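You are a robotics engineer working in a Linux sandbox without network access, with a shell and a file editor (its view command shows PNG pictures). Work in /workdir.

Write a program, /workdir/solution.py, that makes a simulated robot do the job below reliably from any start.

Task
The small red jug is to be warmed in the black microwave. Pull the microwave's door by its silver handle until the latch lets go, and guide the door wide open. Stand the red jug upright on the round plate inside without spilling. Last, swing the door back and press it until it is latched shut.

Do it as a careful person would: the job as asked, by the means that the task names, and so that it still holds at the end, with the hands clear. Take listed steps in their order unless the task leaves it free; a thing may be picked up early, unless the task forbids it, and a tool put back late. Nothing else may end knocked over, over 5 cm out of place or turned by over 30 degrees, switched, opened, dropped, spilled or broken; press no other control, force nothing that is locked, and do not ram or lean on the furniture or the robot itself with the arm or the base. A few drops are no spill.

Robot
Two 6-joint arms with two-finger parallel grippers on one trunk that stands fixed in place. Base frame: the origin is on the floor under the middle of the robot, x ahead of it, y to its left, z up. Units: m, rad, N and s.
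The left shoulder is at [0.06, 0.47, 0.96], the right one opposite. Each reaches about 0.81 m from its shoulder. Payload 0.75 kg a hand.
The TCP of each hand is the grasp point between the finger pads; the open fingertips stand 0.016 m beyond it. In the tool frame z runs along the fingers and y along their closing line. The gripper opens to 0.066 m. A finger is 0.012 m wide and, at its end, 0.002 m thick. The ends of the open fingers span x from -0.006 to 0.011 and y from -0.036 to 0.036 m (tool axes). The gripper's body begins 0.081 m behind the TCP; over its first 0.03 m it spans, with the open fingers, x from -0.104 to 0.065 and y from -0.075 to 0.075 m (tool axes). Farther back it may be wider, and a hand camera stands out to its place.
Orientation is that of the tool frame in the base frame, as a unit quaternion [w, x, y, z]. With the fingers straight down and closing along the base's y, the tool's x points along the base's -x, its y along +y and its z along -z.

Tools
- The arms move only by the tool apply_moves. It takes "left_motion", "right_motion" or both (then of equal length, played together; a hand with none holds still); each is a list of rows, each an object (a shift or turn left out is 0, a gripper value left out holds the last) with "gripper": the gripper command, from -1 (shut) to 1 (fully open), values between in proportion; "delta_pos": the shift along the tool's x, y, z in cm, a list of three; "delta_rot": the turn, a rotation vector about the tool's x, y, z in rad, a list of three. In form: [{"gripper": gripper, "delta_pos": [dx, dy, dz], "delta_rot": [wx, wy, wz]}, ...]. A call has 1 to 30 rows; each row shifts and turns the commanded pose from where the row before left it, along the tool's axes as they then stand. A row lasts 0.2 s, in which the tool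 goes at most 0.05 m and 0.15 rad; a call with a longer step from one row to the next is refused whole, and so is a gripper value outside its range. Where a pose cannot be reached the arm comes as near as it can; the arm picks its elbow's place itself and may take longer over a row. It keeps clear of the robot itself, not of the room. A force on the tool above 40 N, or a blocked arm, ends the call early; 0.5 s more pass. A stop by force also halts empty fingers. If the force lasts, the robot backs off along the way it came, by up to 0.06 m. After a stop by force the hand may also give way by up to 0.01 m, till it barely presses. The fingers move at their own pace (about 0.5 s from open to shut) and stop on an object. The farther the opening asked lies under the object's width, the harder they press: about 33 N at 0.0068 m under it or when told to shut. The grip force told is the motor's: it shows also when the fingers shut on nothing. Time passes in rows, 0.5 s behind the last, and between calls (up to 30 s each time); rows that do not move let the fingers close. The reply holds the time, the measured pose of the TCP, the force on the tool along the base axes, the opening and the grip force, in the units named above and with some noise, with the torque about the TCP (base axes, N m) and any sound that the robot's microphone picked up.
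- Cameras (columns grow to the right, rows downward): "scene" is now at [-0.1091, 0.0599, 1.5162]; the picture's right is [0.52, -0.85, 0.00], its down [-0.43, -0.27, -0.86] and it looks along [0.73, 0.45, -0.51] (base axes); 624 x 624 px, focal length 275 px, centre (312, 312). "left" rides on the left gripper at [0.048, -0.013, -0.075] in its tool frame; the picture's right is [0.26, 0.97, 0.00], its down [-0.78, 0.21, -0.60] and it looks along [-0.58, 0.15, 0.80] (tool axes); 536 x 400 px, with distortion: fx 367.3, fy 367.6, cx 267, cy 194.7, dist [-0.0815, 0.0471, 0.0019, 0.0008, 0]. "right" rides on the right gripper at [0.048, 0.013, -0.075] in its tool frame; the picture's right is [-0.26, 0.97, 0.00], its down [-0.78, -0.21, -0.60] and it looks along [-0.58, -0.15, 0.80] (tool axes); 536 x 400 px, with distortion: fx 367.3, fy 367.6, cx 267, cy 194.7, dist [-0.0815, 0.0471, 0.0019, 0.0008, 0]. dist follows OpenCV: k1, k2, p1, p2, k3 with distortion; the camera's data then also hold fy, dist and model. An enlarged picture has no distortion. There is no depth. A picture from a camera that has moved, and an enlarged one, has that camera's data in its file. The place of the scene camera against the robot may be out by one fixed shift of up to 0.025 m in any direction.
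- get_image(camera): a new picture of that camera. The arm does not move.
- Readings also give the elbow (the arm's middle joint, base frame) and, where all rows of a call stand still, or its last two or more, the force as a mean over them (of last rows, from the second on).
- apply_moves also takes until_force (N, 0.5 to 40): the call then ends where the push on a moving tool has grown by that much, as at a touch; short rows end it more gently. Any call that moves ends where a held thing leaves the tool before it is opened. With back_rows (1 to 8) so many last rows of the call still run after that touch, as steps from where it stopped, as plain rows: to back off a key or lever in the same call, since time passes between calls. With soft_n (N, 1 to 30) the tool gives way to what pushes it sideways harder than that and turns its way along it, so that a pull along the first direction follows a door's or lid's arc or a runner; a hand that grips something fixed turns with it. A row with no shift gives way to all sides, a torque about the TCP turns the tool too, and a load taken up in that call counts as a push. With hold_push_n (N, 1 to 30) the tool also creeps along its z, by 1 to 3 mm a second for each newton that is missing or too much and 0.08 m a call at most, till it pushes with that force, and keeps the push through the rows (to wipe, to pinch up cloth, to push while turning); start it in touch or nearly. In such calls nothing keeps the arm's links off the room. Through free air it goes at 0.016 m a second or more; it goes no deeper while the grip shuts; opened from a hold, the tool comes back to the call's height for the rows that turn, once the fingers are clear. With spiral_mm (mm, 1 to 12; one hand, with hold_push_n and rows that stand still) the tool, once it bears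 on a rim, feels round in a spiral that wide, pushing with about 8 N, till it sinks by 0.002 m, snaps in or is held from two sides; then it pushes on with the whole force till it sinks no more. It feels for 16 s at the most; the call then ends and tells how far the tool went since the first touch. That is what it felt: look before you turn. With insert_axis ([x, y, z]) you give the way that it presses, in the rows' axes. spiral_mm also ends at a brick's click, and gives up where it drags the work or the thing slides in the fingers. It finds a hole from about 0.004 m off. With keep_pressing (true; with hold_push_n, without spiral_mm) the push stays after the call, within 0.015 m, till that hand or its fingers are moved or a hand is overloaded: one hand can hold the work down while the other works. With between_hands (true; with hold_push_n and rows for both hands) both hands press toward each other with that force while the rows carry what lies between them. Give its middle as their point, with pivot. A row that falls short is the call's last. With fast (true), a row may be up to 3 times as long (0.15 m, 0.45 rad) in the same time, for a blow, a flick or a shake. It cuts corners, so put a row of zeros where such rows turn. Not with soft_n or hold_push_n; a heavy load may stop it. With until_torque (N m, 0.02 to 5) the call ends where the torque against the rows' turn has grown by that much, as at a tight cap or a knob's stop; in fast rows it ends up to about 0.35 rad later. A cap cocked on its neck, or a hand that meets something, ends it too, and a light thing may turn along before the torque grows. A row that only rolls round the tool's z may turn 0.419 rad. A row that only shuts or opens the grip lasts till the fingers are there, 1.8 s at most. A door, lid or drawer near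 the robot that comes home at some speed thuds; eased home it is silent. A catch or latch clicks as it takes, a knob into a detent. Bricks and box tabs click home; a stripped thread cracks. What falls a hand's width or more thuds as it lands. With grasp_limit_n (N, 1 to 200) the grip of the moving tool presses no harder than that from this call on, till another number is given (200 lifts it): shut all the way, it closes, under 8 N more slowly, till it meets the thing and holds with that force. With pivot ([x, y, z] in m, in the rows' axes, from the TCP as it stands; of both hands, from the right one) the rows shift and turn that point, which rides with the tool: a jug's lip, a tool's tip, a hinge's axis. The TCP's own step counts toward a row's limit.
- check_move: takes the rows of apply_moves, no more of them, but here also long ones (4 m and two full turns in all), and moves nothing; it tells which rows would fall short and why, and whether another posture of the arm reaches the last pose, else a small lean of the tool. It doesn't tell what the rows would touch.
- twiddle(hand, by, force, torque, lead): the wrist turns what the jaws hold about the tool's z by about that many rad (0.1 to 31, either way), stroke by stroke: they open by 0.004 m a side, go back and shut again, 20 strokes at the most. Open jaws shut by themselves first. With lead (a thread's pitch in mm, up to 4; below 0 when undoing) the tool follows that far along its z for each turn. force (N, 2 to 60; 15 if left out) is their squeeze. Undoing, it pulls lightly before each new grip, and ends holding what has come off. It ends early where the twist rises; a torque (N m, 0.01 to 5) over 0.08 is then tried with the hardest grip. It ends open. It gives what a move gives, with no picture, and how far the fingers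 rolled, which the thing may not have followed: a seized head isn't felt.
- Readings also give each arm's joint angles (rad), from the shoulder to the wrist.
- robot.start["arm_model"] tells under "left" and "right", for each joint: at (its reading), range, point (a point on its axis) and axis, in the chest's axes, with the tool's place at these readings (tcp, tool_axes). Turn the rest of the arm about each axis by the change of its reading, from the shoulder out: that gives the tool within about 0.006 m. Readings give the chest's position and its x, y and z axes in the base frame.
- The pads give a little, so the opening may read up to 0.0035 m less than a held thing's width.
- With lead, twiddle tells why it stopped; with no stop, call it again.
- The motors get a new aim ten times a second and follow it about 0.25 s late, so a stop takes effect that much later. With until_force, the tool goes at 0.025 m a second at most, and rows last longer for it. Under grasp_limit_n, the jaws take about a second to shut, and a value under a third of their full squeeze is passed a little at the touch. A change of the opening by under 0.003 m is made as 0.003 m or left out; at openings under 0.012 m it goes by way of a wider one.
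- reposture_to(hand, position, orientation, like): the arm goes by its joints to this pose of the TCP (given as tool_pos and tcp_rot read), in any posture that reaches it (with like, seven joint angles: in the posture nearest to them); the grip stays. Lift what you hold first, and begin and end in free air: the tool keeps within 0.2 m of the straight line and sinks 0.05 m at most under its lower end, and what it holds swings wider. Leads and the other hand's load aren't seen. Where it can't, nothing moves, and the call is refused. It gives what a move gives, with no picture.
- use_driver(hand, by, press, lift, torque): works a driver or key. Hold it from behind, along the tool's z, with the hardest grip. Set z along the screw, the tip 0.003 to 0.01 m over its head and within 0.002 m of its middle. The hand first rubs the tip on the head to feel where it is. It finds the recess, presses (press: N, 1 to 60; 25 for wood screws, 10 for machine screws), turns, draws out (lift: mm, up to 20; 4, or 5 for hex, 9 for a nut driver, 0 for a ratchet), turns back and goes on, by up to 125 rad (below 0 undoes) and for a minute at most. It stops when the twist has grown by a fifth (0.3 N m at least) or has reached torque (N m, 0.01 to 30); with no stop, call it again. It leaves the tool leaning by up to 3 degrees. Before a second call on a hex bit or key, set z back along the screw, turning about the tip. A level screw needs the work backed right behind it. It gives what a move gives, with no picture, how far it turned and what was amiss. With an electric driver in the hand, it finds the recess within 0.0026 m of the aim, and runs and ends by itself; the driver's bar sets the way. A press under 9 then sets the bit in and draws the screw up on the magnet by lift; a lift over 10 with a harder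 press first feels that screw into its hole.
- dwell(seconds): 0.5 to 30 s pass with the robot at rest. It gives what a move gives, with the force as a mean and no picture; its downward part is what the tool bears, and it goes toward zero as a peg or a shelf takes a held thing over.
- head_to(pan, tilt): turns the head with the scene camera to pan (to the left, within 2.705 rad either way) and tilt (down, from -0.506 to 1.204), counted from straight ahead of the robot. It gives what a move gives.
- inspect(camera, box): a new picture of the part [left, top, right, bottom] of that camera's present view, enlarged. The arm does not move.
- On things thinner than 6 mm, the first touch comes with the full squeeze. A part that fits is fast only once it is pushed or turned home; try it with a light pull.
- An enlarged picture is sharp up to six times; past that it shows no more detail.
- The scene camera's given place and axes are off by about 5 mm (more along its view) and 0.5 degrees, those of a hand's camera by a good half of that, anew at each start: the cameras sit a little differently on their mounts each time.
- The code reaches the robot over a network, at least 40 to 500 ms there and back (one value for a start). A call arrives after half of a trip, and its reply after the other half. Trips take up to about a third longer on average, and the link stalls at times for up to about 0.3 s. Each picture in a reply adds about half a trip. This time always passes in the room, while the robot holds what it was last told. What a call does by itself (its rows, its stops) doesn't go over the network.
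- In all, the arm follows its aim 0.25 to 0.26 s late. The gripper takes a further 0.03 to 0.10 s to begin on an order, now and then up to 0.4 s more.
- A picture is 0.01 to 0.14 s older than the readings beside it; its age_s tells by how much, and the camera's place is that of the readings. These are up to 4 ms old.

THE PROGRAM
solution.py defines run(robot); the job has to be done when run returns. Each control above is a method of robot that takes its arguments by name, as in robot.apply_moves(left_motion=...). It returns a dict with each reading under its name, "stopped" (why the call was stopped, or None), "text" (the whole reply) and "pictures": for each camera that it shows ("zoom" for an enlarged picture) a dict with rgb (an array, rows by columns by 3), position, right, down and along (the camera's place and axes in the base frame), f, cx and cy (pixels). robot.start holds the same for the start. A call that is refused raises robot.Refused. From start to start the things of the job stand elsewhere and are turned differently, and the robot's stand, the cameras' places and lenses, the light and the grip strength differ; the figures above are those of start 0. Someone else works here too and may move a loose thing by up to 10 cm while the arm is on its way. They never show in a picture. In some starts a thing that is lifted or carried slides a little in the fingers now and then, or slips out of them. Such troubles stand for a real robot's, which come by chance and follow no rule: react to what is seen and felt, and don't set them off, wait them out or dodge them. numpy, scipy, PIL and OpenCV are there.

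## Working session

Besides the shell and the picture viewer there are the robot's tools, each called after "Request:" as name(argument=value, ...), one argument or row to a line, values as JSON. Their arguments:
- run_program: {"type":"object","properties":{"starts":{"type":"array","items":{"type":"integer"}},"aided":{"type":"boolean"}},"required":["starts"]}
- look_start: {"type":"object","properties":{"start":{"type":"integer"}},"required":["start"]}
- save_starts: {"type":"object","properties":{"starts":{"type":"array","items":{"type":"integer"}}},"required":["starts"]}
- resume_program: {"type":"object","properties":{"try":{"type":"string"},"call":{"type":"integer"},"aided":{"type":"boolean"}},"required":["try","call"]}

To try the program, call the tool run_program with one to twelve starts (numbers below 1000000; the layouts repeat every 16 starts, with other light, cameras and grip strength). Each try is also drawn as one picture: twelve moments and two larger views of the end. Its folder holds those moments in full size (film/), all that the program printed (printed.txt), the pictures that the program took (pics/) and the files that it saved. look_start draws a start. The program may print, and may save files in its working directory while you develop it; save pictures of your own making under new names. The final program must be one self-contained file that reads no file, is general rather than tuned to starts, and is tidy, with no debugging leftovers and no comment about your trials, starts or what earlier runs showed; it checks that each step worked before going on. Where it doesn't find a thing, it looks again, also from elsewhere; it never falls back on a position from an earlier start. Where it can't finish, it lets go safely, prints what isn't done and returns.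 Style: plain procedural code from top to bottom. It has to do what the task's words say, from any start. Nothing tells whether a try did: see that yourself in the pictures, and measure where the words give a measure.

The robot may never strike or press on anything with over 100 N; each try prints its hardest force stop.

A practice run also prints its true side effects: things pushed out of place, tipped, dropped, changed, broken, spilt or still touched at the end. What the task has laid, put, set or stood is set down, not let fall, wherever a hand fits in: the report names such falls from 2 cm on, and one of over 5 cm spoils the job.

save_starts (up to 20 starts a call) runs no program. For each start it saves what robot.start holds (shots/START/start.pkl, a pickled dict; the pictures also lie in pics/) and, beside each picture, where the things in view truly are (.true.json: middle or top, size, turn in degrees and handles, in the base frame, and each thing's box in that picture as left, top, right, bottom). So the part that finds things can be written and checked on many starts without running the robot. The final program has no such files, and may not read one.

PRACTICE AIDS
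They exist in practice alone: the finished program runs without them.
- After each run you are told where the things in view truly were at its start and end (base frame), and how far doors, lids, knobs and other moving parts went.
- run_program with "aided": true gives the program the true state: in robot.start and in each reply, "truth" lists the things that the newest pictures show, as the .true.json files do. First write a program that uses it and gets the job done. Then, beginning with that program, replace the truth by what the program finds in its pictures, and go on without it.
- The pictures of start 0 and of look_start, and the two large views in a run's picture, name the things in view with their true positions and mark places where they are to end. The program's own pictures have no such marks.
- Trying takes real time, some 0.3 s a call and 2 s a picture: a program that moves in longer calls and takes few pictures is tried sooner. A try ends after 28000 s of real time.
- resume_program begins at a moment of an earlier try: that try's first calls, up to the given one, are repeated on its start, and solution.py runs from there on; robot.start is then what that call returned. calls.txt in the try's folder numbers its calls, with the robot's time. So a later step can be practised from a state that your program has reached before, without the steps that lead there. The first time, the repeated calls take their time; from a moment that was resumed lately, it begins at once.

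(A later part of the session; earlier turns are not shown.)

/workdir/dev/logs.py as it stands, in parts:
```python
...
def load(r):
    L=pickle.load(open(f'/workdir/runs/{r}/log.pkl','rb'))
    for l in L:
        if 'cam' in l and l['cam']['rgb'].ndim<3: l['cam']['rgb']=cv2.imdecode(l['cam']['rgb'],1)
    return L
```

```bash
cd /workdir; cat dev/src/k_spoon.py dev/src/r4.py dev/src/x_log.py dev/src/y_state.py; cat rs.sh mk.sh
```

```text
# ---------------------------------------------------------------- a spoon, to draw the jug within reach

SPOON_LENGTH, DRAWER_FLOOR = 0.194, 0.695
# Its outline from above, in mm from its middle.
SPOON = np.array([[-97, 6.5], *[[66 - 31 * np.cos(a), 19.5 * np.sin(a)] for a in np.linspace(0.13, 6.15, 19)],
                  [-97, -6.5], [-97, 6.5]])
# The two holds on its handle: how far from the end the fingertips are, and their pitch.
FROM_ABOVE, FROM_BEHIND = (0.066, 78 * DEG), (0.026, 16 * DEG)
# A spoon is given by the place of its handle's end, on what it lies on, and its yaw.
# Here it lies beside the oven with its handle over the sideboard's edge.
SPOON_REST = np.array([-0.115, -0.483, COUNTER_TOP]), -22 * DEG
RAKE_PITCH, RAKE_HEIGHT, CROOK = 24 * DEG, 0.028, 0.11


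def spoon_pose(spoon, depth, pitch):
    axes = facing(spoon[1], pitch)
    return spoon[0] + depth * heading(spoon[1]) - FINGERTIP * axes[:, 2], axes


def find_spoon(guess, pitch):
    """Look for a spoon near the guess with the hand's camera, from one place after another."""
    end, yaw = guess
    along, across = heading(yaw), heading(yaw + np.pi / 2)
    for height, aside in ((0.13, 0.0), (0.11, 0.03), (0.11, -0.03)):
        axes = facing(yaw, pitch)
        travel((end + 0.08 * along + aside * across - height * facing(yaw, pitch - 35 * DEG)[:, 2] + 0.03 * Z, axes), 0.066)
        cam = hand_picture()
        score, middle, turn = find_outline(cam, SPOON, end + SPOON_LENGTH / 2 * along + 0.003 * Z, along, across,
                                           (25, 30), np.arange(-9, 9.1, 1.5) * DEG)
        found = middle - SPOON_LENGTH / 2 * heading(yaw + turn) - 0.003 * Z, yaw + turn
        trace('spoon', score, found[0], found[1] / DEG, cam=cam)
        if score > 0.4:
            return found
    require(False, "no spoon was found")


def holds_spoon():
    return 0.004 < width() < 0.016


def grip_spoon(spoon):
    grip(0.0)
    trace('spoon gripped', width(), cam=hand_picture())
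    require(holds_spoon(), "the spoon wasn't caught")
    hold([spoon[0] + far * heading(spoon[1]) + 0.012 * Z for far in (0.09, 0.13, 0.17)], [0.01, 0.01, 0.02])


def pick_spoon(spoon):
    """Take a spoon from above."""
    pose = spoon_pose(spoon, *FROM_ABOVE)
    glide(moved(pose, 0.012 * Z), opening=0.03)
    settle()
    require(touch_down(pose, 0.006), "the fingers didn't meet what the spoon lies on")
    grip_spoon(spoon)


def lay_spoon(spoon):
    """Lay down a spoon that is held from above."""
    pose = spoon_pose(spoon, *FROM_ABOVE)
    glide(moved(pose, 0.015 * Z), pace=0.012)
    settle()
    touch_down(pose, 0.009)
    let_go(0.028)


def way_out(spoon):
    """From a spoon's place in the drawer to above the drawer, turned so that its bowl clears the sideboard."""
    place, axes = spoon_pose(spoon, *FROM_ABOVE)
    return [(place + 0.045 * Z, axes), (place + 0.07 * Z - 0.005 * X, facing(-30 * DEG, FROM_ABOVE[1])),
            (place + 0.11 * Z - 0.03 * X, facing(-40 * DEG, FROM_ABOVE[1])),
            (place + 0.2 * Z - 0.04 * X, facing(-40 * DEG, FROM_ABOVE[1]))]


def over_rest(spoon):
    return moved(spoon_pose(spoon, *FROM_ABOVE), 0.04 * Z - 0.06 * heading(spoon[1]))


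def fetch_spoon():
    """Take a spoon from the drawer and lay it where it can be taken from behind."""
    slide_drawer(DRAWER_OUT)
    job.spoon_home = find_spoon((np.array([-job.drawer, -0.27, DRAWER_FLOOR]), 0.0), 108 * DEG)
    snapshot('drawer')
    travel(moved(spoon_pose(job.spoon_home, *FROM_ABOVE), 0.17 * Z))
    pick_spoon(job.spoon_home)
    require(glide(*way_out(job.spoon_home), over_rest(SPOON_REST), pace=0.015) and holds_spoon(), 'the spoon was lost')
    trace('carried', width(), cam=hand_picture())
    lay_spoon(SPOON_REST)
    glide(over_rest(SPOON_REST))
    snapshot('staged')


def return_spoon():
    spoon = find_spoon(SPOON_REST, FROM_ABOVE[1])
    glide(over_rest(spoon), moved(spoon_pose(spoon, *FROM_ABOVE), 0.025 * Z), opening=0.03)
    pick_spoon(spoon)
    glide(moved(spoon_pose(spoon, *FROM_ABOVE), 0.025 * Z), over_rest(spoon), *way_out(job.spoon_home)[::-1], pace=0.015)
    require(holds_spoon(), 'the spoon was lost')
    lay_spoon(job.spoon_home)
    glide(moved(spoon_pose(job.spoon_home, *FROM_ABOVE), 0.17 * Z))
    snapshot('returned')
    slide_drawer(0.0)


def rake_pose(angle, far, lift):
    """The hand with the crook between the spoon's bowl and stem at that bearing and distance."""
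    place = job.shoulder * [1, 1, 0] + (far - CROOK) * heading(angle)
    height = OVEN_TOP + RAKE_HEIGHT + lift + FINGERTIP * np.sin(RAKE_PITCH)
    return in_plane(place + height * Z, RAKE_PITCH)


def plan_stroke(foot, yaws):
    """Poses that slide the spoon in beside the jug, sweep it inward with the jug in its crook and draw it out."""
    far, angle, strokes = distance(foot), bearing(foot), []
    wrist_height = rake_pose(0, 0.6, 0.008)[0][2] + HAND * np.sin(RAKE_PITCH) - job.shoulder[2]
    longest = np.sqrt((LONGEST - 0.002) ** 2 - wrist_height ** 2) + HAND * np.cos(RAKE_PITCH) + CROOK
    first = min(far + 0.006, longest)
    wait = 1.5 * max(far + 0.006 - first, 0.0)
    for side in (1, -1):
        for last in np.arange(0.66, min(first, far) - 0.015, 0.005):
            swept = (wait + 1.75 * (first - last)) / ((first + last) / 2)
            end = job.shoulder + last * heading(angle + side * swept)
            if end[0] > 0.075 and -0.44 < end[1] < -0.06:
                handle = max(-side * 0.066 * np.sin(yaw - angle) for yaw in yaws)
                strokes.append((last, handle, side, swept))
                break
    require(strokes, 'there is no room to draw the jug nearer')
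    last, handle, side, swept = min(strokes)
    lane = angle - side * (max(handle, JUG_RADIUS) + 0.042) / far
    touch = angle - side * 0.03 / far
    turns = np.linspace(wait / far, swept, 8)
    clear = touch + side * (swept - 0.06 / last)
    trace('stroke', far, first, last, side, swept / DEG, handle)
    return ([rake_pose(lane, min(first, far) - 0.16, 0.04), rake_pose(lane, first - 0.04, 0.015), rake_pose(lane, first, 0.008)],
            [rake_pose(touch, first, 0.003)]
            + [rake_pose(touch + side * turn, r, 0) for turn, r in zip(turns, np.linspace(first, last, 8))],
            [rake_pose(clear, last + 0.015, 0.008), rake_pose(clear, last - 0.03, 0.1), rake_pose(clear, last - 0.12, 0.1)])


def rake_jug():
    """Take the spoon from behind, draw the jug within reach and lay the spoon down again."""
    spoon = find_spoon(SPOON_REST, FROM_ABOVE[1])
    pose = moved(spoon_pose(spoon, *FROM_BEHIND), 0.0015 * Z)
    travel(moved(pose, 0.03 * Z - 0.06 * heading(spoon[1])), 0.036)
    glide(moved(pose, -0.04 * heading(spoon[1])), pose, pace=0.01)
    settle(0.001)
    trace('behind', true_pose()[0] - pose[0], cam=hand_picture())
    grip_spoon(spoon)
    glide(moved(pose, 0.03 * Z), moved(pose, 0.06 * Z - 0.15 * heading(spoon[1])), pace=0.012)
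    trace('raised', width(), cam=hand_picture())
    snapshot('armed')
    for _ in range(5):
        cam, foot = find_jug()
        if distance(foot) < 0.685:
            break
        yaws = np.arange(0, 360, 6) * DEG
        scores = handle_scores(cam, foot, yaws)
        way_in, sweep, way_back = plan_stroke(foot, yaws[scores > scores.max() - 0.15])
        travel(way_in[0])
        if jug_ahead(foot, 0.012)[1] is None:
            continue
        glide(*way_in[1:], pace=0.015)
        settle(0.002)
        trace('lane', true_pose()[0] - way_in[-1][0], cam=oven_zoom(foot, 60))
        glide(*sweep[:5], pace=0.008)
        trace('sweep', true_pose()[0], cam=oven_zoom(foot, 60))
        glide(*sweep[5:], pace=0.008)
        trace('swept', true_pose()[0] - sweep[-1][0], cam=oven_zoom(foot, 60))
        glide(*way_back, pace=0.015)
        require(holds_spoon(), 'the spoon was lost')
    pose = moved(spoon_pose(SPOON_REST, *FROM_BEHIND), 0.0015 * Z)
    travel(moved(pose, 0.06 * Z - 0.15 * heading(SPOON_REST[1])))
    glide(moved(pose, 0.03 * Z), moved(pose, 0.004 * Z), pace=0.012)
    settle()
    glide(pose, pace=0.004)
    trace('laid', width(), true_pose()[0] - pose[0], cam=hand_picture())
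    let_go(0.036)
    glide(moved(pose, -0.04 * heading(SPOON_REST[1])), moved(pose, 0.03 * Z - 0.06 * heading(SPOON_REST[1])))
    snapshot('raked')
def run(robot):
    begin(robot)
    try:
        find_oven(); trace('oven', job.shoulder, job.offsets, job.scene['position'])
        calibrate()
        open_door()
        snapshot('open')
        job.spoon_home = None
        for _ in range(5):
            foot, yaw = look_at_jug()
            grasp = plan_grasp(foot, yaw)
            trace('plan', foot, yaw / DEG, distance(foot), grasp and (grasp[0], grasp[1] / DEG, grasp[2][1][:, 2]))
            if grasp is None:
                if job.spoon_home is None:
                    fetch_spoon()
                rake_jug()
            elif take_jug(foot, yaw, *grasp):
                break
        put_jug_in(*grasp[:2])
        snapshot('placed')
        if job.spoon_home is not None:
            return_spoon()
        shut_door()
        travel(in_plane(job.shoulder + 0.25 * heading(bearing(HANDLE)) + 0.3 * Z, 30 * DEG), 0.066)
    finally:
        dump()


import pickle, base64, zlib
np.set_printoptions(precision=4, suppress=True, linewidth=250)
LOG = []
def trace(tag, *shown, **more):
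    LOG.append(dict(tag=tag, shown=shown, clock=job.reply.get('clock'), truth=job.reply.get('truth'), **more))
    open('trace.txt', 'a').write(' '.join(['%.0f' % job.reply.get('clock', 0), tag] + [('%.4g' % s if isinstance(s, float) else str(s)) for s in shown]) + '\n')
def snapshot(tag):
    state = {k: v for k, v in vars(job).items() if k not in ('robot', 'reply')}
    state['scene'] = {**job.scene, 'rgb': np.zeros((624, 624, 0))}
    pickle.dump(state, open('state_%s.pkl' % tag, 'wb'))
    trace('snapshot ' + tag)
def dump():
    for l in LOG:
        if 'cam' in l: l['cam'] = {**l['cam'], 'rgb': cv2.imencode('.jpg', l['cam']['rgb'], [1, 97])[1]}
    pickle.dump(LOG, open('log.pkl', 'wb'))
def begin(robot):
    job.robot, job.reply, job.heard = robot, robot.start, ''
    job.door, job.drawer, job.load = 0.0, 0.0, np.zeros((0, 4))
    job.jug_box = [[0.0, -0.489, OVEN_TOP], [0.36, 0.0, 1.22]]
def record():
    q = read_joints()
    LOG.append(dict(tag='move', clock=job.reply.get('clock'), w=width(), text=job.reply['text'][:300], goal=job.q - job.offsets, qm=q, qc=joints_for(job.aim, q, job.read_shoulder, True), F=job.reply[job.hand + '_ft_force'], M=job.reply.get(job.hand + '_moment'), shoulder=job.read_shoulder))

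def restore(robot):
    begin(robot)
    vars(job).update(pickle.loads(zlib.decompress(base64.b64decode("eJyNVglQE2cU3nCD2GIHARVB6VQzloBWFDqKvxZESkZEZaBYNW6STTYxycbdxHCoYC1gdDut9bcOh1e1I62KFK2K149iHRVEvFLxKkI9GBC8b6WbbKCOQsqbTDbv7Xvf9//v/e/lz3FZM8oLs8liKGRdSQKn5ZDFIOsipygasn46o1afESaRUTQRpjVqDCqcpvEMyLoxMlyD03A1ZF1tPtxTbsjQE1aLkyIKmpfnwxlQKHZmBeNhYmJiQgcnti8xZoDSGI8hF4/fCdn2HMA8zo91k9O4iaAh6UZ6x3ikBGQHFyXV2t+5aChcDkkX1ltCEzJKxxhoo8zAEZHurLtOzq9oNRRjuTBGIIU8r0CMiV3yIOltjsEgR8i6q41KiZRKh3OgkAwgB1rdycBOZ+dcm2vAliJnUBN0DNQk3RMUP7iCFDZ5AKwQPUedeHKtVOh6HliGQ7r+1Tmkj/b6a7P+oS2KYF1IXCe3boNQGCDblyZwuYQhKaNGbt1wj6D7gnJbpu8rBb6lU25k+l4HvN5mA2U9egEwK+RH0dppjcgnz2/gds8qND7xyHzzbjuAO6VQMISB6SbejY8f2c832K9lziaw4YMToddDpgGBh/m1yJ9GMONlYPORCrTurNCnwGgAaZ9OzslesgnZcF0MtErbDaiT2I2vxjwsMi/s69AxSJi+fmlrfDaapXfeQdwxIqx5vjYuUA3WBadGzz20EImLSoP8THqELfiuNL02FN0vr594pXAh8vkq6eoPl+NAQ8XoV1lmBhQrg4pCtsxEylwk+aBwqn0ZGkLHQOuh9tBTjMqgonQOMrW/4cjrMvNWcKLgbuuj/mZkyqxPZpaU81CutEpJGhxEh4lWmKYb6sB9eXX/6tY20JQb/EAtZfg8c41kckR9aNXkY1HX7qDiqN1VyZZToBg6x2NvGu3UuIbSKR1EUx45By5LG9FHY5f9fdunCoTPfCG0VDbz1AIFnDJx4aMaTk6zTrJ0TtOX2Zqd0zI4jUyxnW6uX63awucFnBRyK1Yx3W3XlecUmg5vGBh+bTeqyY5HiweXgD+/H2USDZUAUUxgS+PYBIDZhd+BlpITGq6/aVyuwrkfrriSkDBwCqi4ElJ3c94XrDOtlMJEo9XTqDNYS0Ym9bzh9JlT1lWbS0ClKqjkiciMRgaflKRF7rKli0ztOS51pt9pN1kdeBUdflHU3gaeeqkLr85K4vt6roPy3Fgb4WW5gz78/dL5WuIUeLEcqiP7NfF8RM9xy6r2SpX6RiT77NC4EVQV+GTVWrcD5XxhSE1XWUhtV01IXVdBSKqrGqSeZEgTmU5mdGWMzOSy5Yx322Wd9MmSZ4e3z70Kxrjn6ZRlFhARWbp+SXxLT2NM7Mz3ZjwTQ1vW72hDUXNzVV59DoJhS3031NTUoaC9Qt/qvnvAtoPezf4V7cDvQJ1+4+wKEOtpGIGnnQUDy5LOzs8rB2ntpRMf7mmzpScPsoIFDsbLBM8MkdeEsyjC/6IgLqwBOGnHNF3a+BxcEOw6UvrrH+jZ1Bfbs9WPwaW+d/upJLX2vmY0Kr0DUP7o3QPvPNE7zy67DbQPIyN0hERB41rCQVLj0gNirif/gzK1Z+p3hjehnJ8GyRaJzej/kqq/9bjPaCvnhGPqFW4qgHmOzPpGQ4McfURFwWwSrWTV+a/etIPKKkvC4dNZqHJSx6RFahrleErrauqzwIzNAwLXdrQDe1Jdbavt9WwL2jlVEHnjNjocfY71jr6Btt4Ojxjq8Qz0brbFDZ/of+tCEzg5+POHDYOa0dMO7GfFphzUq9mWWVF+4uNLl5G0w5S1Y9MFdHRYQSsmbOnlbNuDXRnsN+4mWBHll/9LewP4LTRm3retDaizhbQD+HnFTzYm5+3J1ql1TZvKSeZI8fESMvM9vql6J+4jxvKtrOQQDtzIekpxhpDg6UR3f4//FXZy6+T9T7jCPP7y6P3Y2WTX5LPrqPM95lDu2UvBmFRcPoT8DcjpaIr5cZn9dsSbAkSxyS+HNr9tyo+9nRCQannfdIs3cdcNL0ZPUToJSTk82ikpCnzludNozfRxcabnZ5Dt/hJ9i58XNlxLS9bD5tpCHjcPGsP+BZF6JuY="))))
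#!/bin/bash
# rs.sh RUN TAG runfile : build a resume program with the embedded state; prints the call number
cd /workdir; python3 - "$@" <<'P'
import sys,base64,zlib,re
r,tag=sys.argv[1:3]
b=base64.b64encode(zlib.compress(open(f'runs/{r}/state_{tag}.pkl','rb').read())).decode()
open('dev/src/y_state.py','w').write(f'''
def restore(robot):
    begin(robot)
    vars(job).update(pickle.loads(zlib.decompress(base64.b64decode("{b}"))))
''')
t=[float(l.split()[0]) for l in open(f'runs/{r}/trace.txt') if 'snapshot '+tag in l][-1]
print([l.strip() for l in open(f'runs/{r}/calls.txt') if re.match(r'\d+ [\d.]+ s',l) and abs(float(l.split()[1])-t)<2])
P
cd dev/src; /workdir/mk.sh $(ls [a-w]_*.py) x_log.py y_state.py $3
#!/bin/bash
cd /workdir/dev/src && cat "$@" > /workdir/solution.py && python3 -m py_compile /workdir/solution.py
```

```bash
cd /workdir; cat dev/show.py dev/logs.py; ls runs | tail -20; ls runs/025_start45 | head -20; cat dev/t19.py; cat dev/stands.py
```

```text
# show.py RUN cols size tag[,tag..] [from:to] -> m.png
import sys,pickle,cv2,numpy as np
from logs import load
L=[]
for r in sys.argv[1].split(','): L+=load(r)
cols,size=int(sys.argv[2]),int(sys.argv[3]);tags=sys.argv[4].split(',')
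P=[l for l in L if l['tag'] in tags and 'cam' in l]
if len(sys.argv)>5: P=P[slice(*[int(x) if x else None for x in sys.argv[5].split(':')])]
T=[]
for l in P:
    im=l['cam']['rgb'];t=np.zeros((size,size,3),np.uint8);h=int(size*im.shape[0]/im.shape[1]);t[:h]=cv2.resize(im,(size,h),interpolation=cv2.INTER_AREA)
    cv2.putText(t,'%s %.0f'%(l['tag'],l['clock']),(4,16),0,.5,(255,255,0),1);T.append(t)
while len(T)%cols: T.append(T[0]*0)
cv2.imwrite('/workdir/m.png',np.vstack([np.hstack(T[k:k+cols]) for k in range(0,len(T),cols)])[...,::-1])
import pickle,cv2
def load(r):
    L=pickle.load(open(f'/workdir/runs/{r}/log.pkl','rb'))
    for l in L:
        if 'cam' in l and l['cam']['rgb'].ndim<3: l['cam']['rgb']=cv2.imdecode(l['cam']['rgb'],1)
    return L
018_start24
018_start31
019_start20
019_start24
019_start31
020_start24
021_start16
021_start17
022_start16
022_start17
023_start16
024_start16
024_start17
025_start34
025_start36
025_start37
025_start41
025_start44
025_start45
026_start41
calls.txt
film
film.png
log.pkl
pics
printed.txt
solution.py
state_open.pkl
state_placed.pkl
trace.txt
# offline dry run of the spoon path with an ideal robot; prints clearances along all paths
from stands import *
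import solution as S, mock, pickle, time
np.set_printoptions(precision=3,suppress=True,linewidth=200)
n=sys.argv[1];stand(n)
job.robot=mock.Mock(S);job.heard=''
job.q=solve(in_plane(job.shoulder+.4*heading(-.3)+.3*Z,30*DEG));job.robot.q[job.hand]=job.q-job.offsets;job.robot.pose[job.hand]=pose_of(job.q-job.offsets,job.read_shoulder);job.reply=job.robot.reply();start_afresh()
job.door=92*DEG
S.trace=lambda tag,*a,**k:print('  ',tag,*[x for x in a if isinstance(x,(int,float))]) if tag in('stroke',) else None
S.record=S.snapshot=lambda *a:None
S.friction_lead=lambda q:0
S.hand_picture=lambda:None;S.oven_zoom=lambda *a:None
S.find_pull=lambda:np.array([-0.084,-0.233,0.745])
S.find_outline=lambda cam,o,c,*a:(1,c+([0,.02,0] if c[2]<.8 else 0),0)
S.touch_down=lambda pose,a:S.glide(pose)
S.width=lambda:0.01
foot=[np.array([float(sys.argv[2]),float(sys.argv[3]),1.15])]
def fj():
    job.jug_box=[foot[0]-[.07,.07,0],foot[0]+[.07,.07,.065]];return None,foot[0]
S.find_jug=fj;S.handle_scores=lambda c,f,y:np.cos(y-1)
old=S.follow
import inspect
def follow(path,pace=.03,opening=None,**k):
    st=[f for f in inspect.stack()[1:] if f.function not in('glide','travel')][0]
    d=job.drawer;job.drawer=-1 if pose_of(path[-1])[0][2]<.84 or pose_of(path[0])[0][2]<.84 else d
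    c=[clearance(q,.02) for q in path];job.drawer=d;P=np.array(path)
    print('%-12s %d n=%3d clear %.3f (%.2f) wrist %5.2f..%5.2f roll max %.2f elbow %.2f..%.2f end'%(st.function,st.lineno,len(path),min(c),np.argmin(c)/len(c),P[:,4].min(),P[:,4].max(),abs(P[:,3]).max(),P[:,2].min(),P[:,2].max()),pose_of(path[-1])[0])
    if st.function=='rake_jug' and 'way_back' in st.code_context[0]: foot[0]=np.array([.09,-.2,1.15])
    return old(path,pace,opening,**k)
S.follow=follow
S.fetch_spoon();S.rake_jug();S.return_spoon();print(job.robot.t,job.robot.calls)
import sys,os;sys.path[:0]=['/workdir','/workdir/dev']
from solution import *
STANDS={'A':((.632,.623),0,'left'),'B':((.632,.723),0,'left'),'C':((.431,.675),45,'left'),'D':((.605,-.289),-45,'right')}
LAYOUT='ABABAABBCABBAABD'.replace('ABABAABB','ABABAAAB')
def stand(n):
    o,yaw,h=STANDS[n];job.hand=h;job.read_shoulder=np.array([.06,.47 if h=='left' else -.47,.96]);job.base_axes=about('z',-yaw*DEG)
    job.shoulder=job.base_axes@(job.read_shoulder-[*o,0]);job.offsets=np.array([-yaw*DEG,0,0,0,0,0.]);job.load=np.zeros((0,4));job.door=0;job.drawer=0
    job.jug_box=[[0.03,-0.489,1.15],[0.33,-0.2,1.22]]
```

```bash
cd /workdir/dev; python3 show.py 025_start36,025_start45,025_start37 4 400 "at jug,lifted,mouth,inside"; grep -n "at jug\|lifted\|mouth\|inside\|carry\|plan\|down\|released" ../runs/025_start3[67]/trace.txt ../runs/025_start45/trace.txt | cut -c1-190 | head -60
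```

```text
../runs/025_start36/trace.txt:23:68 plan [ 0.0622 -0.4474  1.15  ] 69 0.7048 (0.04, 21.0, array([ 0.8996, -0.2495, -0.3584]))
../runs/025_start36/trace.txt:29:81 at jug [-0.0013 -0.0016 -0.0023]
../runs/025_start36/trace.txt:30:85 lifted 0.0488 [-0.0086 -0.0006  0.0084]
../runs/025_start36/trace.txt:31:85 carry [ 0.194 -0.195  0.912] [-0.075 -0.195  0.968]
../runs/025_start36/trace.txt:33:100 mouth 0.048 [-0.0004 -0.0008 -0.0003]
../runs/025_start36/trace.txt:34:109 inside 0.048 [-0.0012 -0.0005 -0.0085]
../runs/025_start36/trace.txt:35:111 down 9 [-1.0514 -1.5719 -0.7187] [-9.3, 0.4, 4.1]
../runs/025_start36/trace.txt:36:112 down 6 [-0.7925 -1.5681 -0.8918] [12.1, 0.1, 5.5]
../runs/025_start36/trace.txt:37:112 down 3 [-0.4187 -1.6    -1.1814] [6.2, -0.3, 6.9]
../runs/025_start36/trace.txt:38:113 down 2.602e-15 [-0.1504 -1.5366 -1.1692] [3.8, -0.3, 7.5]
../runs/025_start36/trace.txt:39:114 down -3 [ 0.4239 -1.4993 -1.4732] [1.6, -0.4, 8.1]
../runs/025_start36/trace.txt:40:115 down -6 [ 0.6658 -1.7468 -1.8363] [12.3, -1.2, 8.5]
../runs/025_start36/trace.txt:41:117 released [ 0.0004 -0.002  -0.0029]
../runs/025_start37/trace.txt:23:73 plan [ 0.2172 -0.4448  1.15  ] 144 0.843 None
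../runs/025_start37/trace.txt:37:112 down 3 [-1.0176  0.6509  2.1399] [-8.3, 3.4, 6.8]
../runs/025_start37/trace.txt:38:113 down 0 [0.0761 0.0418 0.9377] [-10.7, 4.6, 12.4]
../runs/025_start37/trace.txt:39:114 down -3 [ 1.048  -0.4206  0.8506] [-14.2, 6.2, 18.7]
../runs/025_start37/trace.txt:43:136 down 6 [-0.1532  0.2898  3.9069] [20.2, -15.1, 1.4]
../runs/025_start37/trace.txt:44:137 down 3 [0.1375 0.1858 3.6056] [15.9, -11.1, 0.9]
../runs/025_start37/trace.txt:45:138 down -8.674e-16 [ 0.6355 -0.0204  3.8144] [16.6, -11.2, 1.6]
../runs/025_start37/trace.txt:90:284 plan [ 0.0733 -0.2255  1.15  ] 15 0.6513 (0.04, 21.0, array([ 0.9279, -0.1026, -0.3584]))
../runs/025_start37/trace.txt:96:298 at jug [ 0.0003 -0.0011 -0.005 ]
../runs/025_start37/trace.txt:97:303 lifted 0.0471 [-0.0061 -0.0001  0.0078]
../runs/025_start37/trace.txt:98:303 carry [ 0.194 -0.195  0.912] [-0.075 -0.195  0.968]
../runs/025_start37/trace.txt:100:315 mouth 0.0471 [ 0.     -0.0007 -0.0002]
../runs/025_start37/trace.txt:101:325 inside 0.0471 [ 0.0018 -0.0018  0.0028]
../runs/025_start37/trace.txt:102:327 down 9 [ 3.2619 -1.3223 18.6431] [29.5, -1.4, 8.9]
../runs/025_start37/trace.txt:104:330 released [ 0.003  -0.0024  0.0202]
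../runs/025_start37/trace.txt:112:353 down 3 [-0.4991 -1.1535  8.753 ] [22.6, -15.4, 1.4]
../runs/025_start37/trace.txt:113:354 down 0 [ 0.4938 -1.1751  8.8889] [4.2, -3.1, 0.6]
../runs/025_start45/trace.txt:23:64 plan [ 0.0849 -0.3978  1.15  ] 123 0.6986 (0.047, 14.999999999999998, array([ 0.6899, -0.6761, -0.2588]))
../runs/025_start45/trace.txt:31:76 plan [ 0.0851 -0.3972  1.15  ] 126 0.6986 (0.047, 14.999999999999998, array([ 0.6905, -0.6755, -0.2588]))
../runs/025_start45/trace.txt:37:80 plan [ 0.0849 -0.3978  1.15  ] 123 0.6986 (0.047, 14.999999999999998, array([ 0.6899, -0.6761, -0.2588]))
../runs/025_start45/trace.txt:43:84 plan [ 0.0861 -0.3975  1.15  ] 123 0.6996 (0.047, 14.999999999999998, array([ 0.6905, -0.6755, -0.2588]))
../runs/025_start45/trace.txt:49:88 plan [ 0.0849 -0.3978  1.15  ] 123 0.6986 (0.047, 14.999999999999998, array([ 0.6899, -0.6761, -0.2588]))
../runs/025_start45/trace.txt:55:103 at jug [ 0.0004 -0.0015 -0.0027]
../runs/025_start45/trace.txt:56:108 lifted 0.0484 [-0.0056  0.0034  0.0109]
../runs/025_start45/trace.txt:57:108 carry [ 0.194 -0.195  0.912] [-0.075 -0.195  0.975]
../runs/025_start45/trace.txt:59:123 mouth 0.0481 [-0.0007 -0.0001 -0.0012]
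../runs/025_start45/trace.txt:60:131 inside 0.0481 [ 0.0019 -0.002   0.0035]
../runs/025_start45/trace.txt:61:133 down 9 [ 2.0902 -2.0978 13.6321] [14.4, 1.1, 5.4]
../runs/025_start45/trace.txt:62:135 released [ 0.0031 -0.0023  0.0188]
```

View /workdir/m.png

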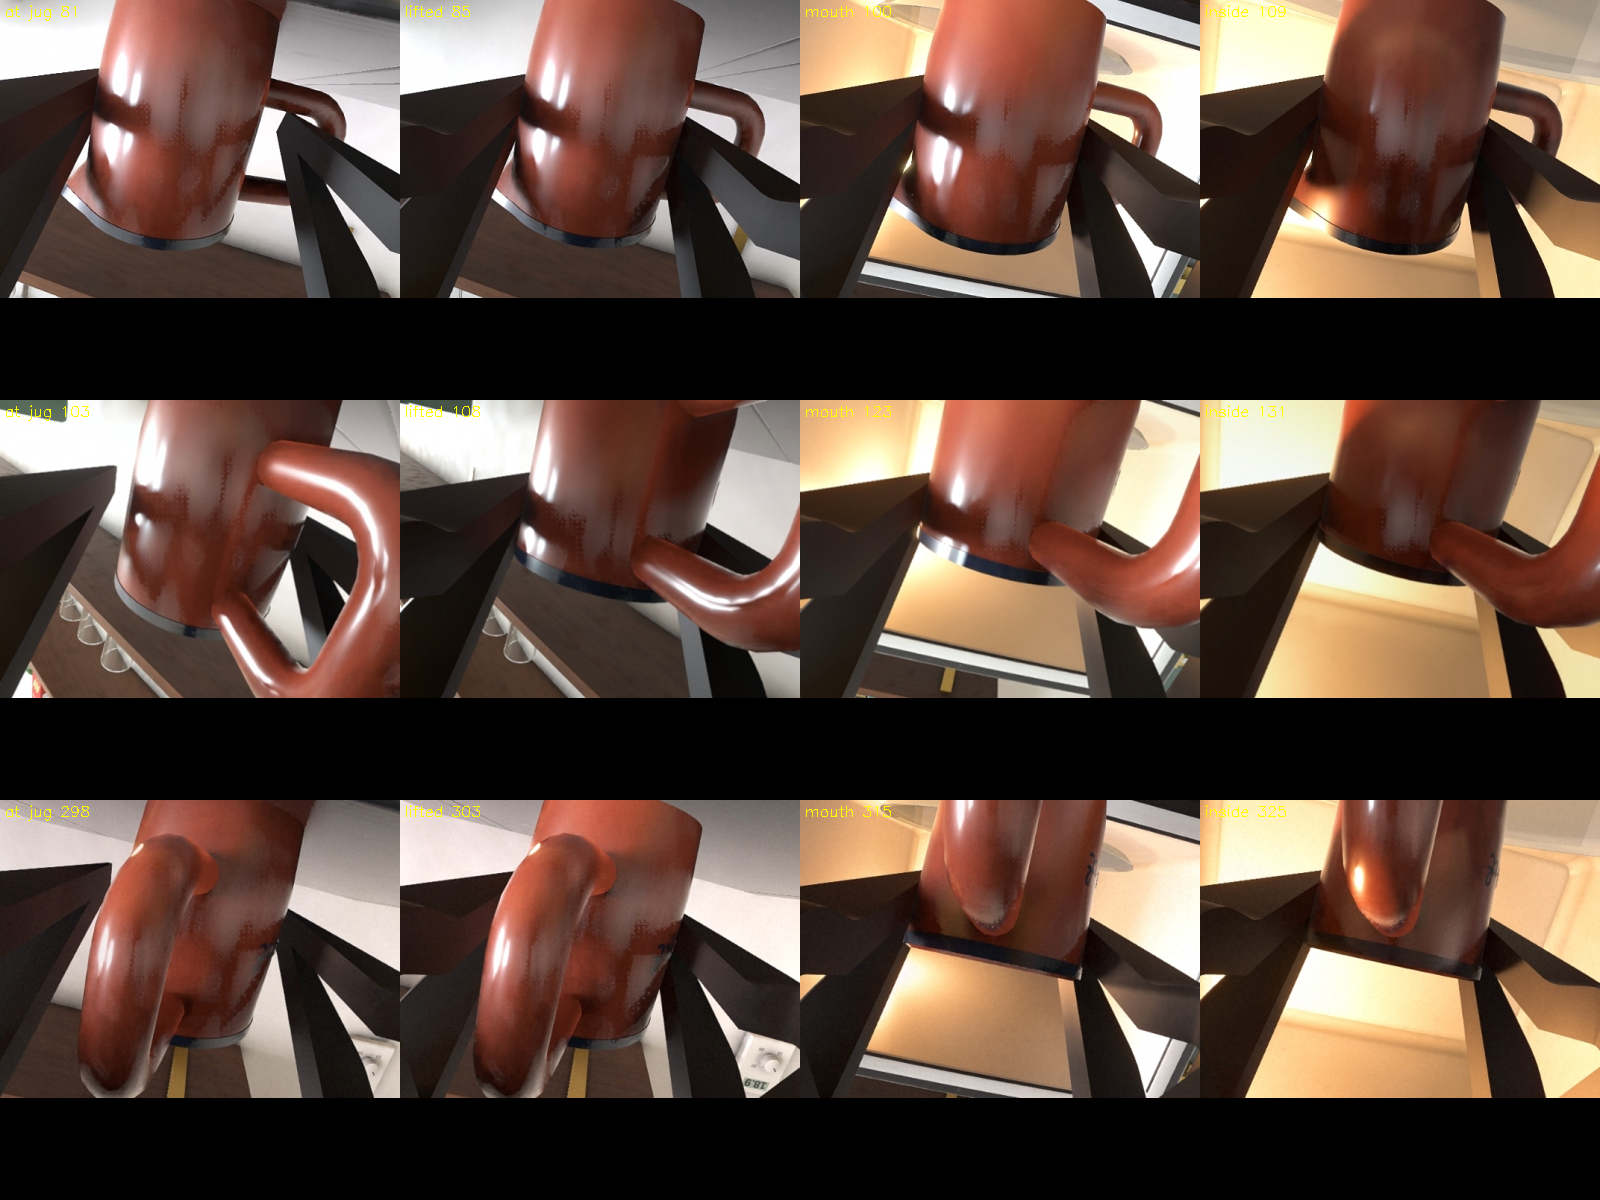

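```bash
cd /workdir/dev; cat > t20.py <<'E'
from logs import load
import numpy as np,sys
np.set_printoptions(precision=4,suppress=True,linewidth=200)
for r in sys.argv[1:]:
    L=load(r);on=False
    for l in L:
        if l['tag']=='at jug':on=True
        if on and l['tag']!='move':
            t=[x for x in (l.get('truth') or []) if 'jug' in str(x.get('name',''))]
            print(r,l['tag'],round(l['clock'],1),[{k:v for k,v in x.items() if k not in('box','boxes')} for x in t][:1])
        if l['tag']=='released':break
E
python3 t20.py 025_start37 025_start45 | cut -c1-330; sed -n '/^[0-9]* 29[0-9]\|^[0-9]* 3[012][0-9]/p' ../runs/025_start37/calls.txt | cut -c1-150 | head -40
```

```text
025_start37 at jug 297.8 [{'name': 'starter culture jug', 'centre': [0.688, 0.394, 1.183], 'size': [0.098, 0.051, 0.065], 'yaw': -171.0, 'tilt': 0, 'foot_top_z': [1.15, 1.215], 'handles': [[0.646, 0.388, 1.187]]}]
025_start37 lifted 302.8 [{'name': 'starter culture jug', 'centre': [0.681, 0.395, 1.195], 'size': [0.098, 0.051, 0.065], 'yaw': -172.0, 'tilt': 1, 'foot_top_z': [1.162, 1.229], 'handles': [[0.639, 0.389, 1.201]]}]
025_start37 carry 302.8 [{'name': 'starter culture jug', 'centre': [0.681, 0.395, 1.195], 'size': [0.098, 0.051, 0.065], 'yaw': -172.0, 'tilt': 1, 'foot_top_z': [1.162, 1.229], 'handles': [[0.639, 0.389, 1.201]]}]
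025_start37 settle 315.2 [{'name': 'starter culture jug', 'centre': [0.539, 0.426, 0.941], 'size': [0.098, 0.051, 0.065], 'yaw': -173.0, 'tilt': 19, 'foot_top_z': [0.894, 0.989], 'handles': [[0.498, 0.421, 0.932]]}]
025_start37 mouth 315.2 [{'name': 'starter culture jug', 'centre': [0.539, 0.426, 0.941], 'size': [0.098, 0.051, 0.065], 'yaw': -173.0, 'tilt': 19, 'foot_top_z': [0.894, 0.989], 'handles': [[0.498, 0.421, 0.932]]}]
025_start37 inside 324.6 [{'name': 'starter culture jug', 'centre': [0.81, 0.425, 0.945], 'size': [0.098, 0.051, 0.065], 'yaw': -172.0, 'tilt': 18, 'foot_top_z': [0.898, 0.992], 'handles': [[0.768, 0.419, 0.937]]}]
025_start37 down 327.1 [{'name': 'starter culture jug', 'centre': [0.811, 0.425, 0.945], 'size': [0.098, 0.051, 0.065], 'yaw': -172.0, 'tilt': 18, 'foot_top_z': [0.898, 0.992], 'handles': [[0.77, 0.419, 0.937]]}]
025_start37 cut 328.7 [{'name': 'starter culture jug', 'centre': [0.811, 0.423, 0.947], 'size': [0.098, 0.051, 0.065], 'yaw': -172.0, 'tilt': 17, 'foot_top_z': [0.9, 0.993], 'handles': [[0.769, 0.418, 0.939]]}]
025_start37 released 329.8 [{'name': 'starter culture jug', 'centre': [0.826, 0.423, 0.945], 'size': [0.098, 0.051, 0.065], 'yaw': -166.0, 'tilt': 0, 'foot_top_z': [0.912, 0.977], 'handles': [[0.785, 0.413, 0.949]]}]
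025_start45 at jug 102.8 [{'name': 'starter culture jug', 'centre': [0.707, 0.237, 1.183], 'size': [0.098, 0.051, 0.065], 'yaw': 122.0, 'tilt': 0, 'foot_top_z': [1.15, 1.215], 'handles': [[0.685, 0.273, 1.187]]}]
025_start45 lifted 107.5 [{'name': 'starter culture jug', 'centre': [0.7, 0.241, 1.194], 'size': [0.098, 0.051, 0.065], 'yaw': 121.0, 'tilt': 4, 'foot_top_z': [1.158, 1.229], 'handles': [[0.678, 0.278, 1.196]]}]
025_start45 carry 107.5 [{'name': 'starter culture jug', 'centre': [0.7, 0.241, 1.194], 'size': [0.098, 0.051, 0.065], 'yaw': 121.0, 'tilt': 4, 'foot_top_z': [1.158, 1.229], 'handles': [[0.678, 0.278, 1.196]]}]
025_start45 settle 123.0 [{'name': 'starter culture jug', 'centre': [0.542, 0.432, 0.945], 'size': [0.098, 0.051, 0.065], 'yaw': 163.0, 'tilt': 7, 'foot_top_z': [0.906, 0.984], 'handles': [[0.501, 0.444, 0.945]]}]
025_start45 mouth 123.0 [{'name': 'starter culture jug', 'centre': [0.542, 0.432, 0.945], 'size': [0.098, 0.051, 0.065], 'yaw': 163.0, 'tilt': 7, 'foot_top_z': [0.906, 0.984], 'handles': [[0.501, 0.444, 0.945]]}]
025_start45 inside 130.9 [{'name': 'starter culture jug', 'centre': [0.813, 0.43, 0.951], 'size': [0.098, 0.051, 0.065], 'yaw': 164.0, 'tilt': 8, 'foot_top_z': [0.911, 0.991], 'handles': [[0.772, 0.441, 0.95]]}]
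025_start45 down 133.1 [{'name': 'starter culture jug', 'centre': [0.813, 0.43, 0.945], 'size': [0.098, 0.051, 0.065], 'yaw': 164.0, 'tilt': 8, 'foot_top_z': [0.906, 0.985], 'handles': [[0.772, 0.441, 0.945]]}]
025_start45 released 135.1 [{'name': 'starter culture jug', 'centre': [0.822, 0.428, 0.945], 'size': [0.098, 0.051, 0.065], 'yaw': 164.0, 'tilt': 0, 'foot_top_z': [0.912, 0.977], 'handles': [[0.781, 0.44, 0.949]]}]
161 290.7 s apply_moves
162 290.9 s get_image
163 293.8 s apply_moves
164 294.7 s apply_moves
165 295.7 s apply_moves
166 296.8 s apply_moves
167 297.8 s apply_moves
168 297.9 s get_image
169 299.6 s apply_moves
170 302.8 s apply_moves
171 303.0 s get_image
172 309.9 s apply_moves
173 313.4 s apply_moves
174 314.3 s apply_moves
175 315.2 s apply_moves
176 315.5 s get_image
177 322.3 s apply_moves
178 324.6 s apply_moves
179 324.9 s get_image
180 326.1 s apply_moves
181 327.1 s apply_moves
182 328.7 s apply_moves
183 329.8 s apply_moves
```

```bash
cd /workdir/runs; grep -h "ahead" 025_start45/trace.txt | cut -c1-100; echo; grep -h ahead 025_start3[467]/trace.txt 025_start4[14]/trace.txt | cut -c1-100; echo; cat 02[45]*/trace.txt | grep settle | awk '{print $3, int($4+0.5)}' | sort | uniq -c | awk '{printf "%s:(att %s, %smm)  ", $1,$2,$3}'; cd ../dev; python3 show.py 025_start45,025_start37 5 320 ahead
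```

```text
64 ahead [-0.0028  0.002   0.    ]
66 ahead [-0.016   0.0045  0.    ]
71 ahead None
76 ahead [-0.0028  0.0026  0.    ]
78 ahead [-0.0195  0.0025  0.    ]
80 ahead [-0.0016  0.002   0.    ]
82 ahead [-0.0211  0.0032  0.    ]
84 ahead [-0.0028  0.002   0.    ]
86 ahead [-0.0195  0.0025  0.    ]
88 ahead [-0.0028  0.002   0.    ]
90 ahead [-0.0172  0.0047  0.    ]
96 ahead [-0.0064  0.0013  0.    ]
139 ahead [-0.0044  0.002   0.    ]

80 ahead [0.0012 0.0006 0.    ]
68 ahead [-0.0028  0.0014  0.    ]
70 ahead [-0. -0.  0.]
75 ahead [-0.0012  0.      0.    ]
121 ahead [ 0.0012 -0.0027  0.    ]
73 ahead [-0.0108  0.0014  0.    ]
166 ahead [-0.0092  0.0014  0.    ]
197 ahead [-0.0064 -0.0008  0.    ]
230 ahead [-0.0052  0.0014  0.    ]
284 ahead [-0.0056 -0.0014  0.    ]
285 ahead [-0.0016 -0.      0.    ]
291 ahead [-0.0028 -0.      0.    ]
331 ahead [ 0.0048 -0.0015  0.    ]
74 ahead [-0.0068 -0.0034  0.    ]
69 ahead [-0.0052  0.0006  0.    ]

23:(att 0, 1mm)  25:(att 0, 2mm)  26:(att 0, 3mm)  5:(att 0, 4mm)  18:(att 1, 1mm)  11:(att 1, 2mm)  3:(att 1, 3mm)  2:(att 1, 4mm)  10:(att 2, 1mm)  3:(att 2, 2mm)  2:(att 2, 3mm)  8:(att 3, 1mm)  3:(att 3, 2mm)  7:(att 4, 1mm)  10:(att 4, 2mm)  6:(att 4, 3mm)  2:(att 4, 4mm)  1:(att 4, 5mm)  2:(att 4, 9mm)  
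```

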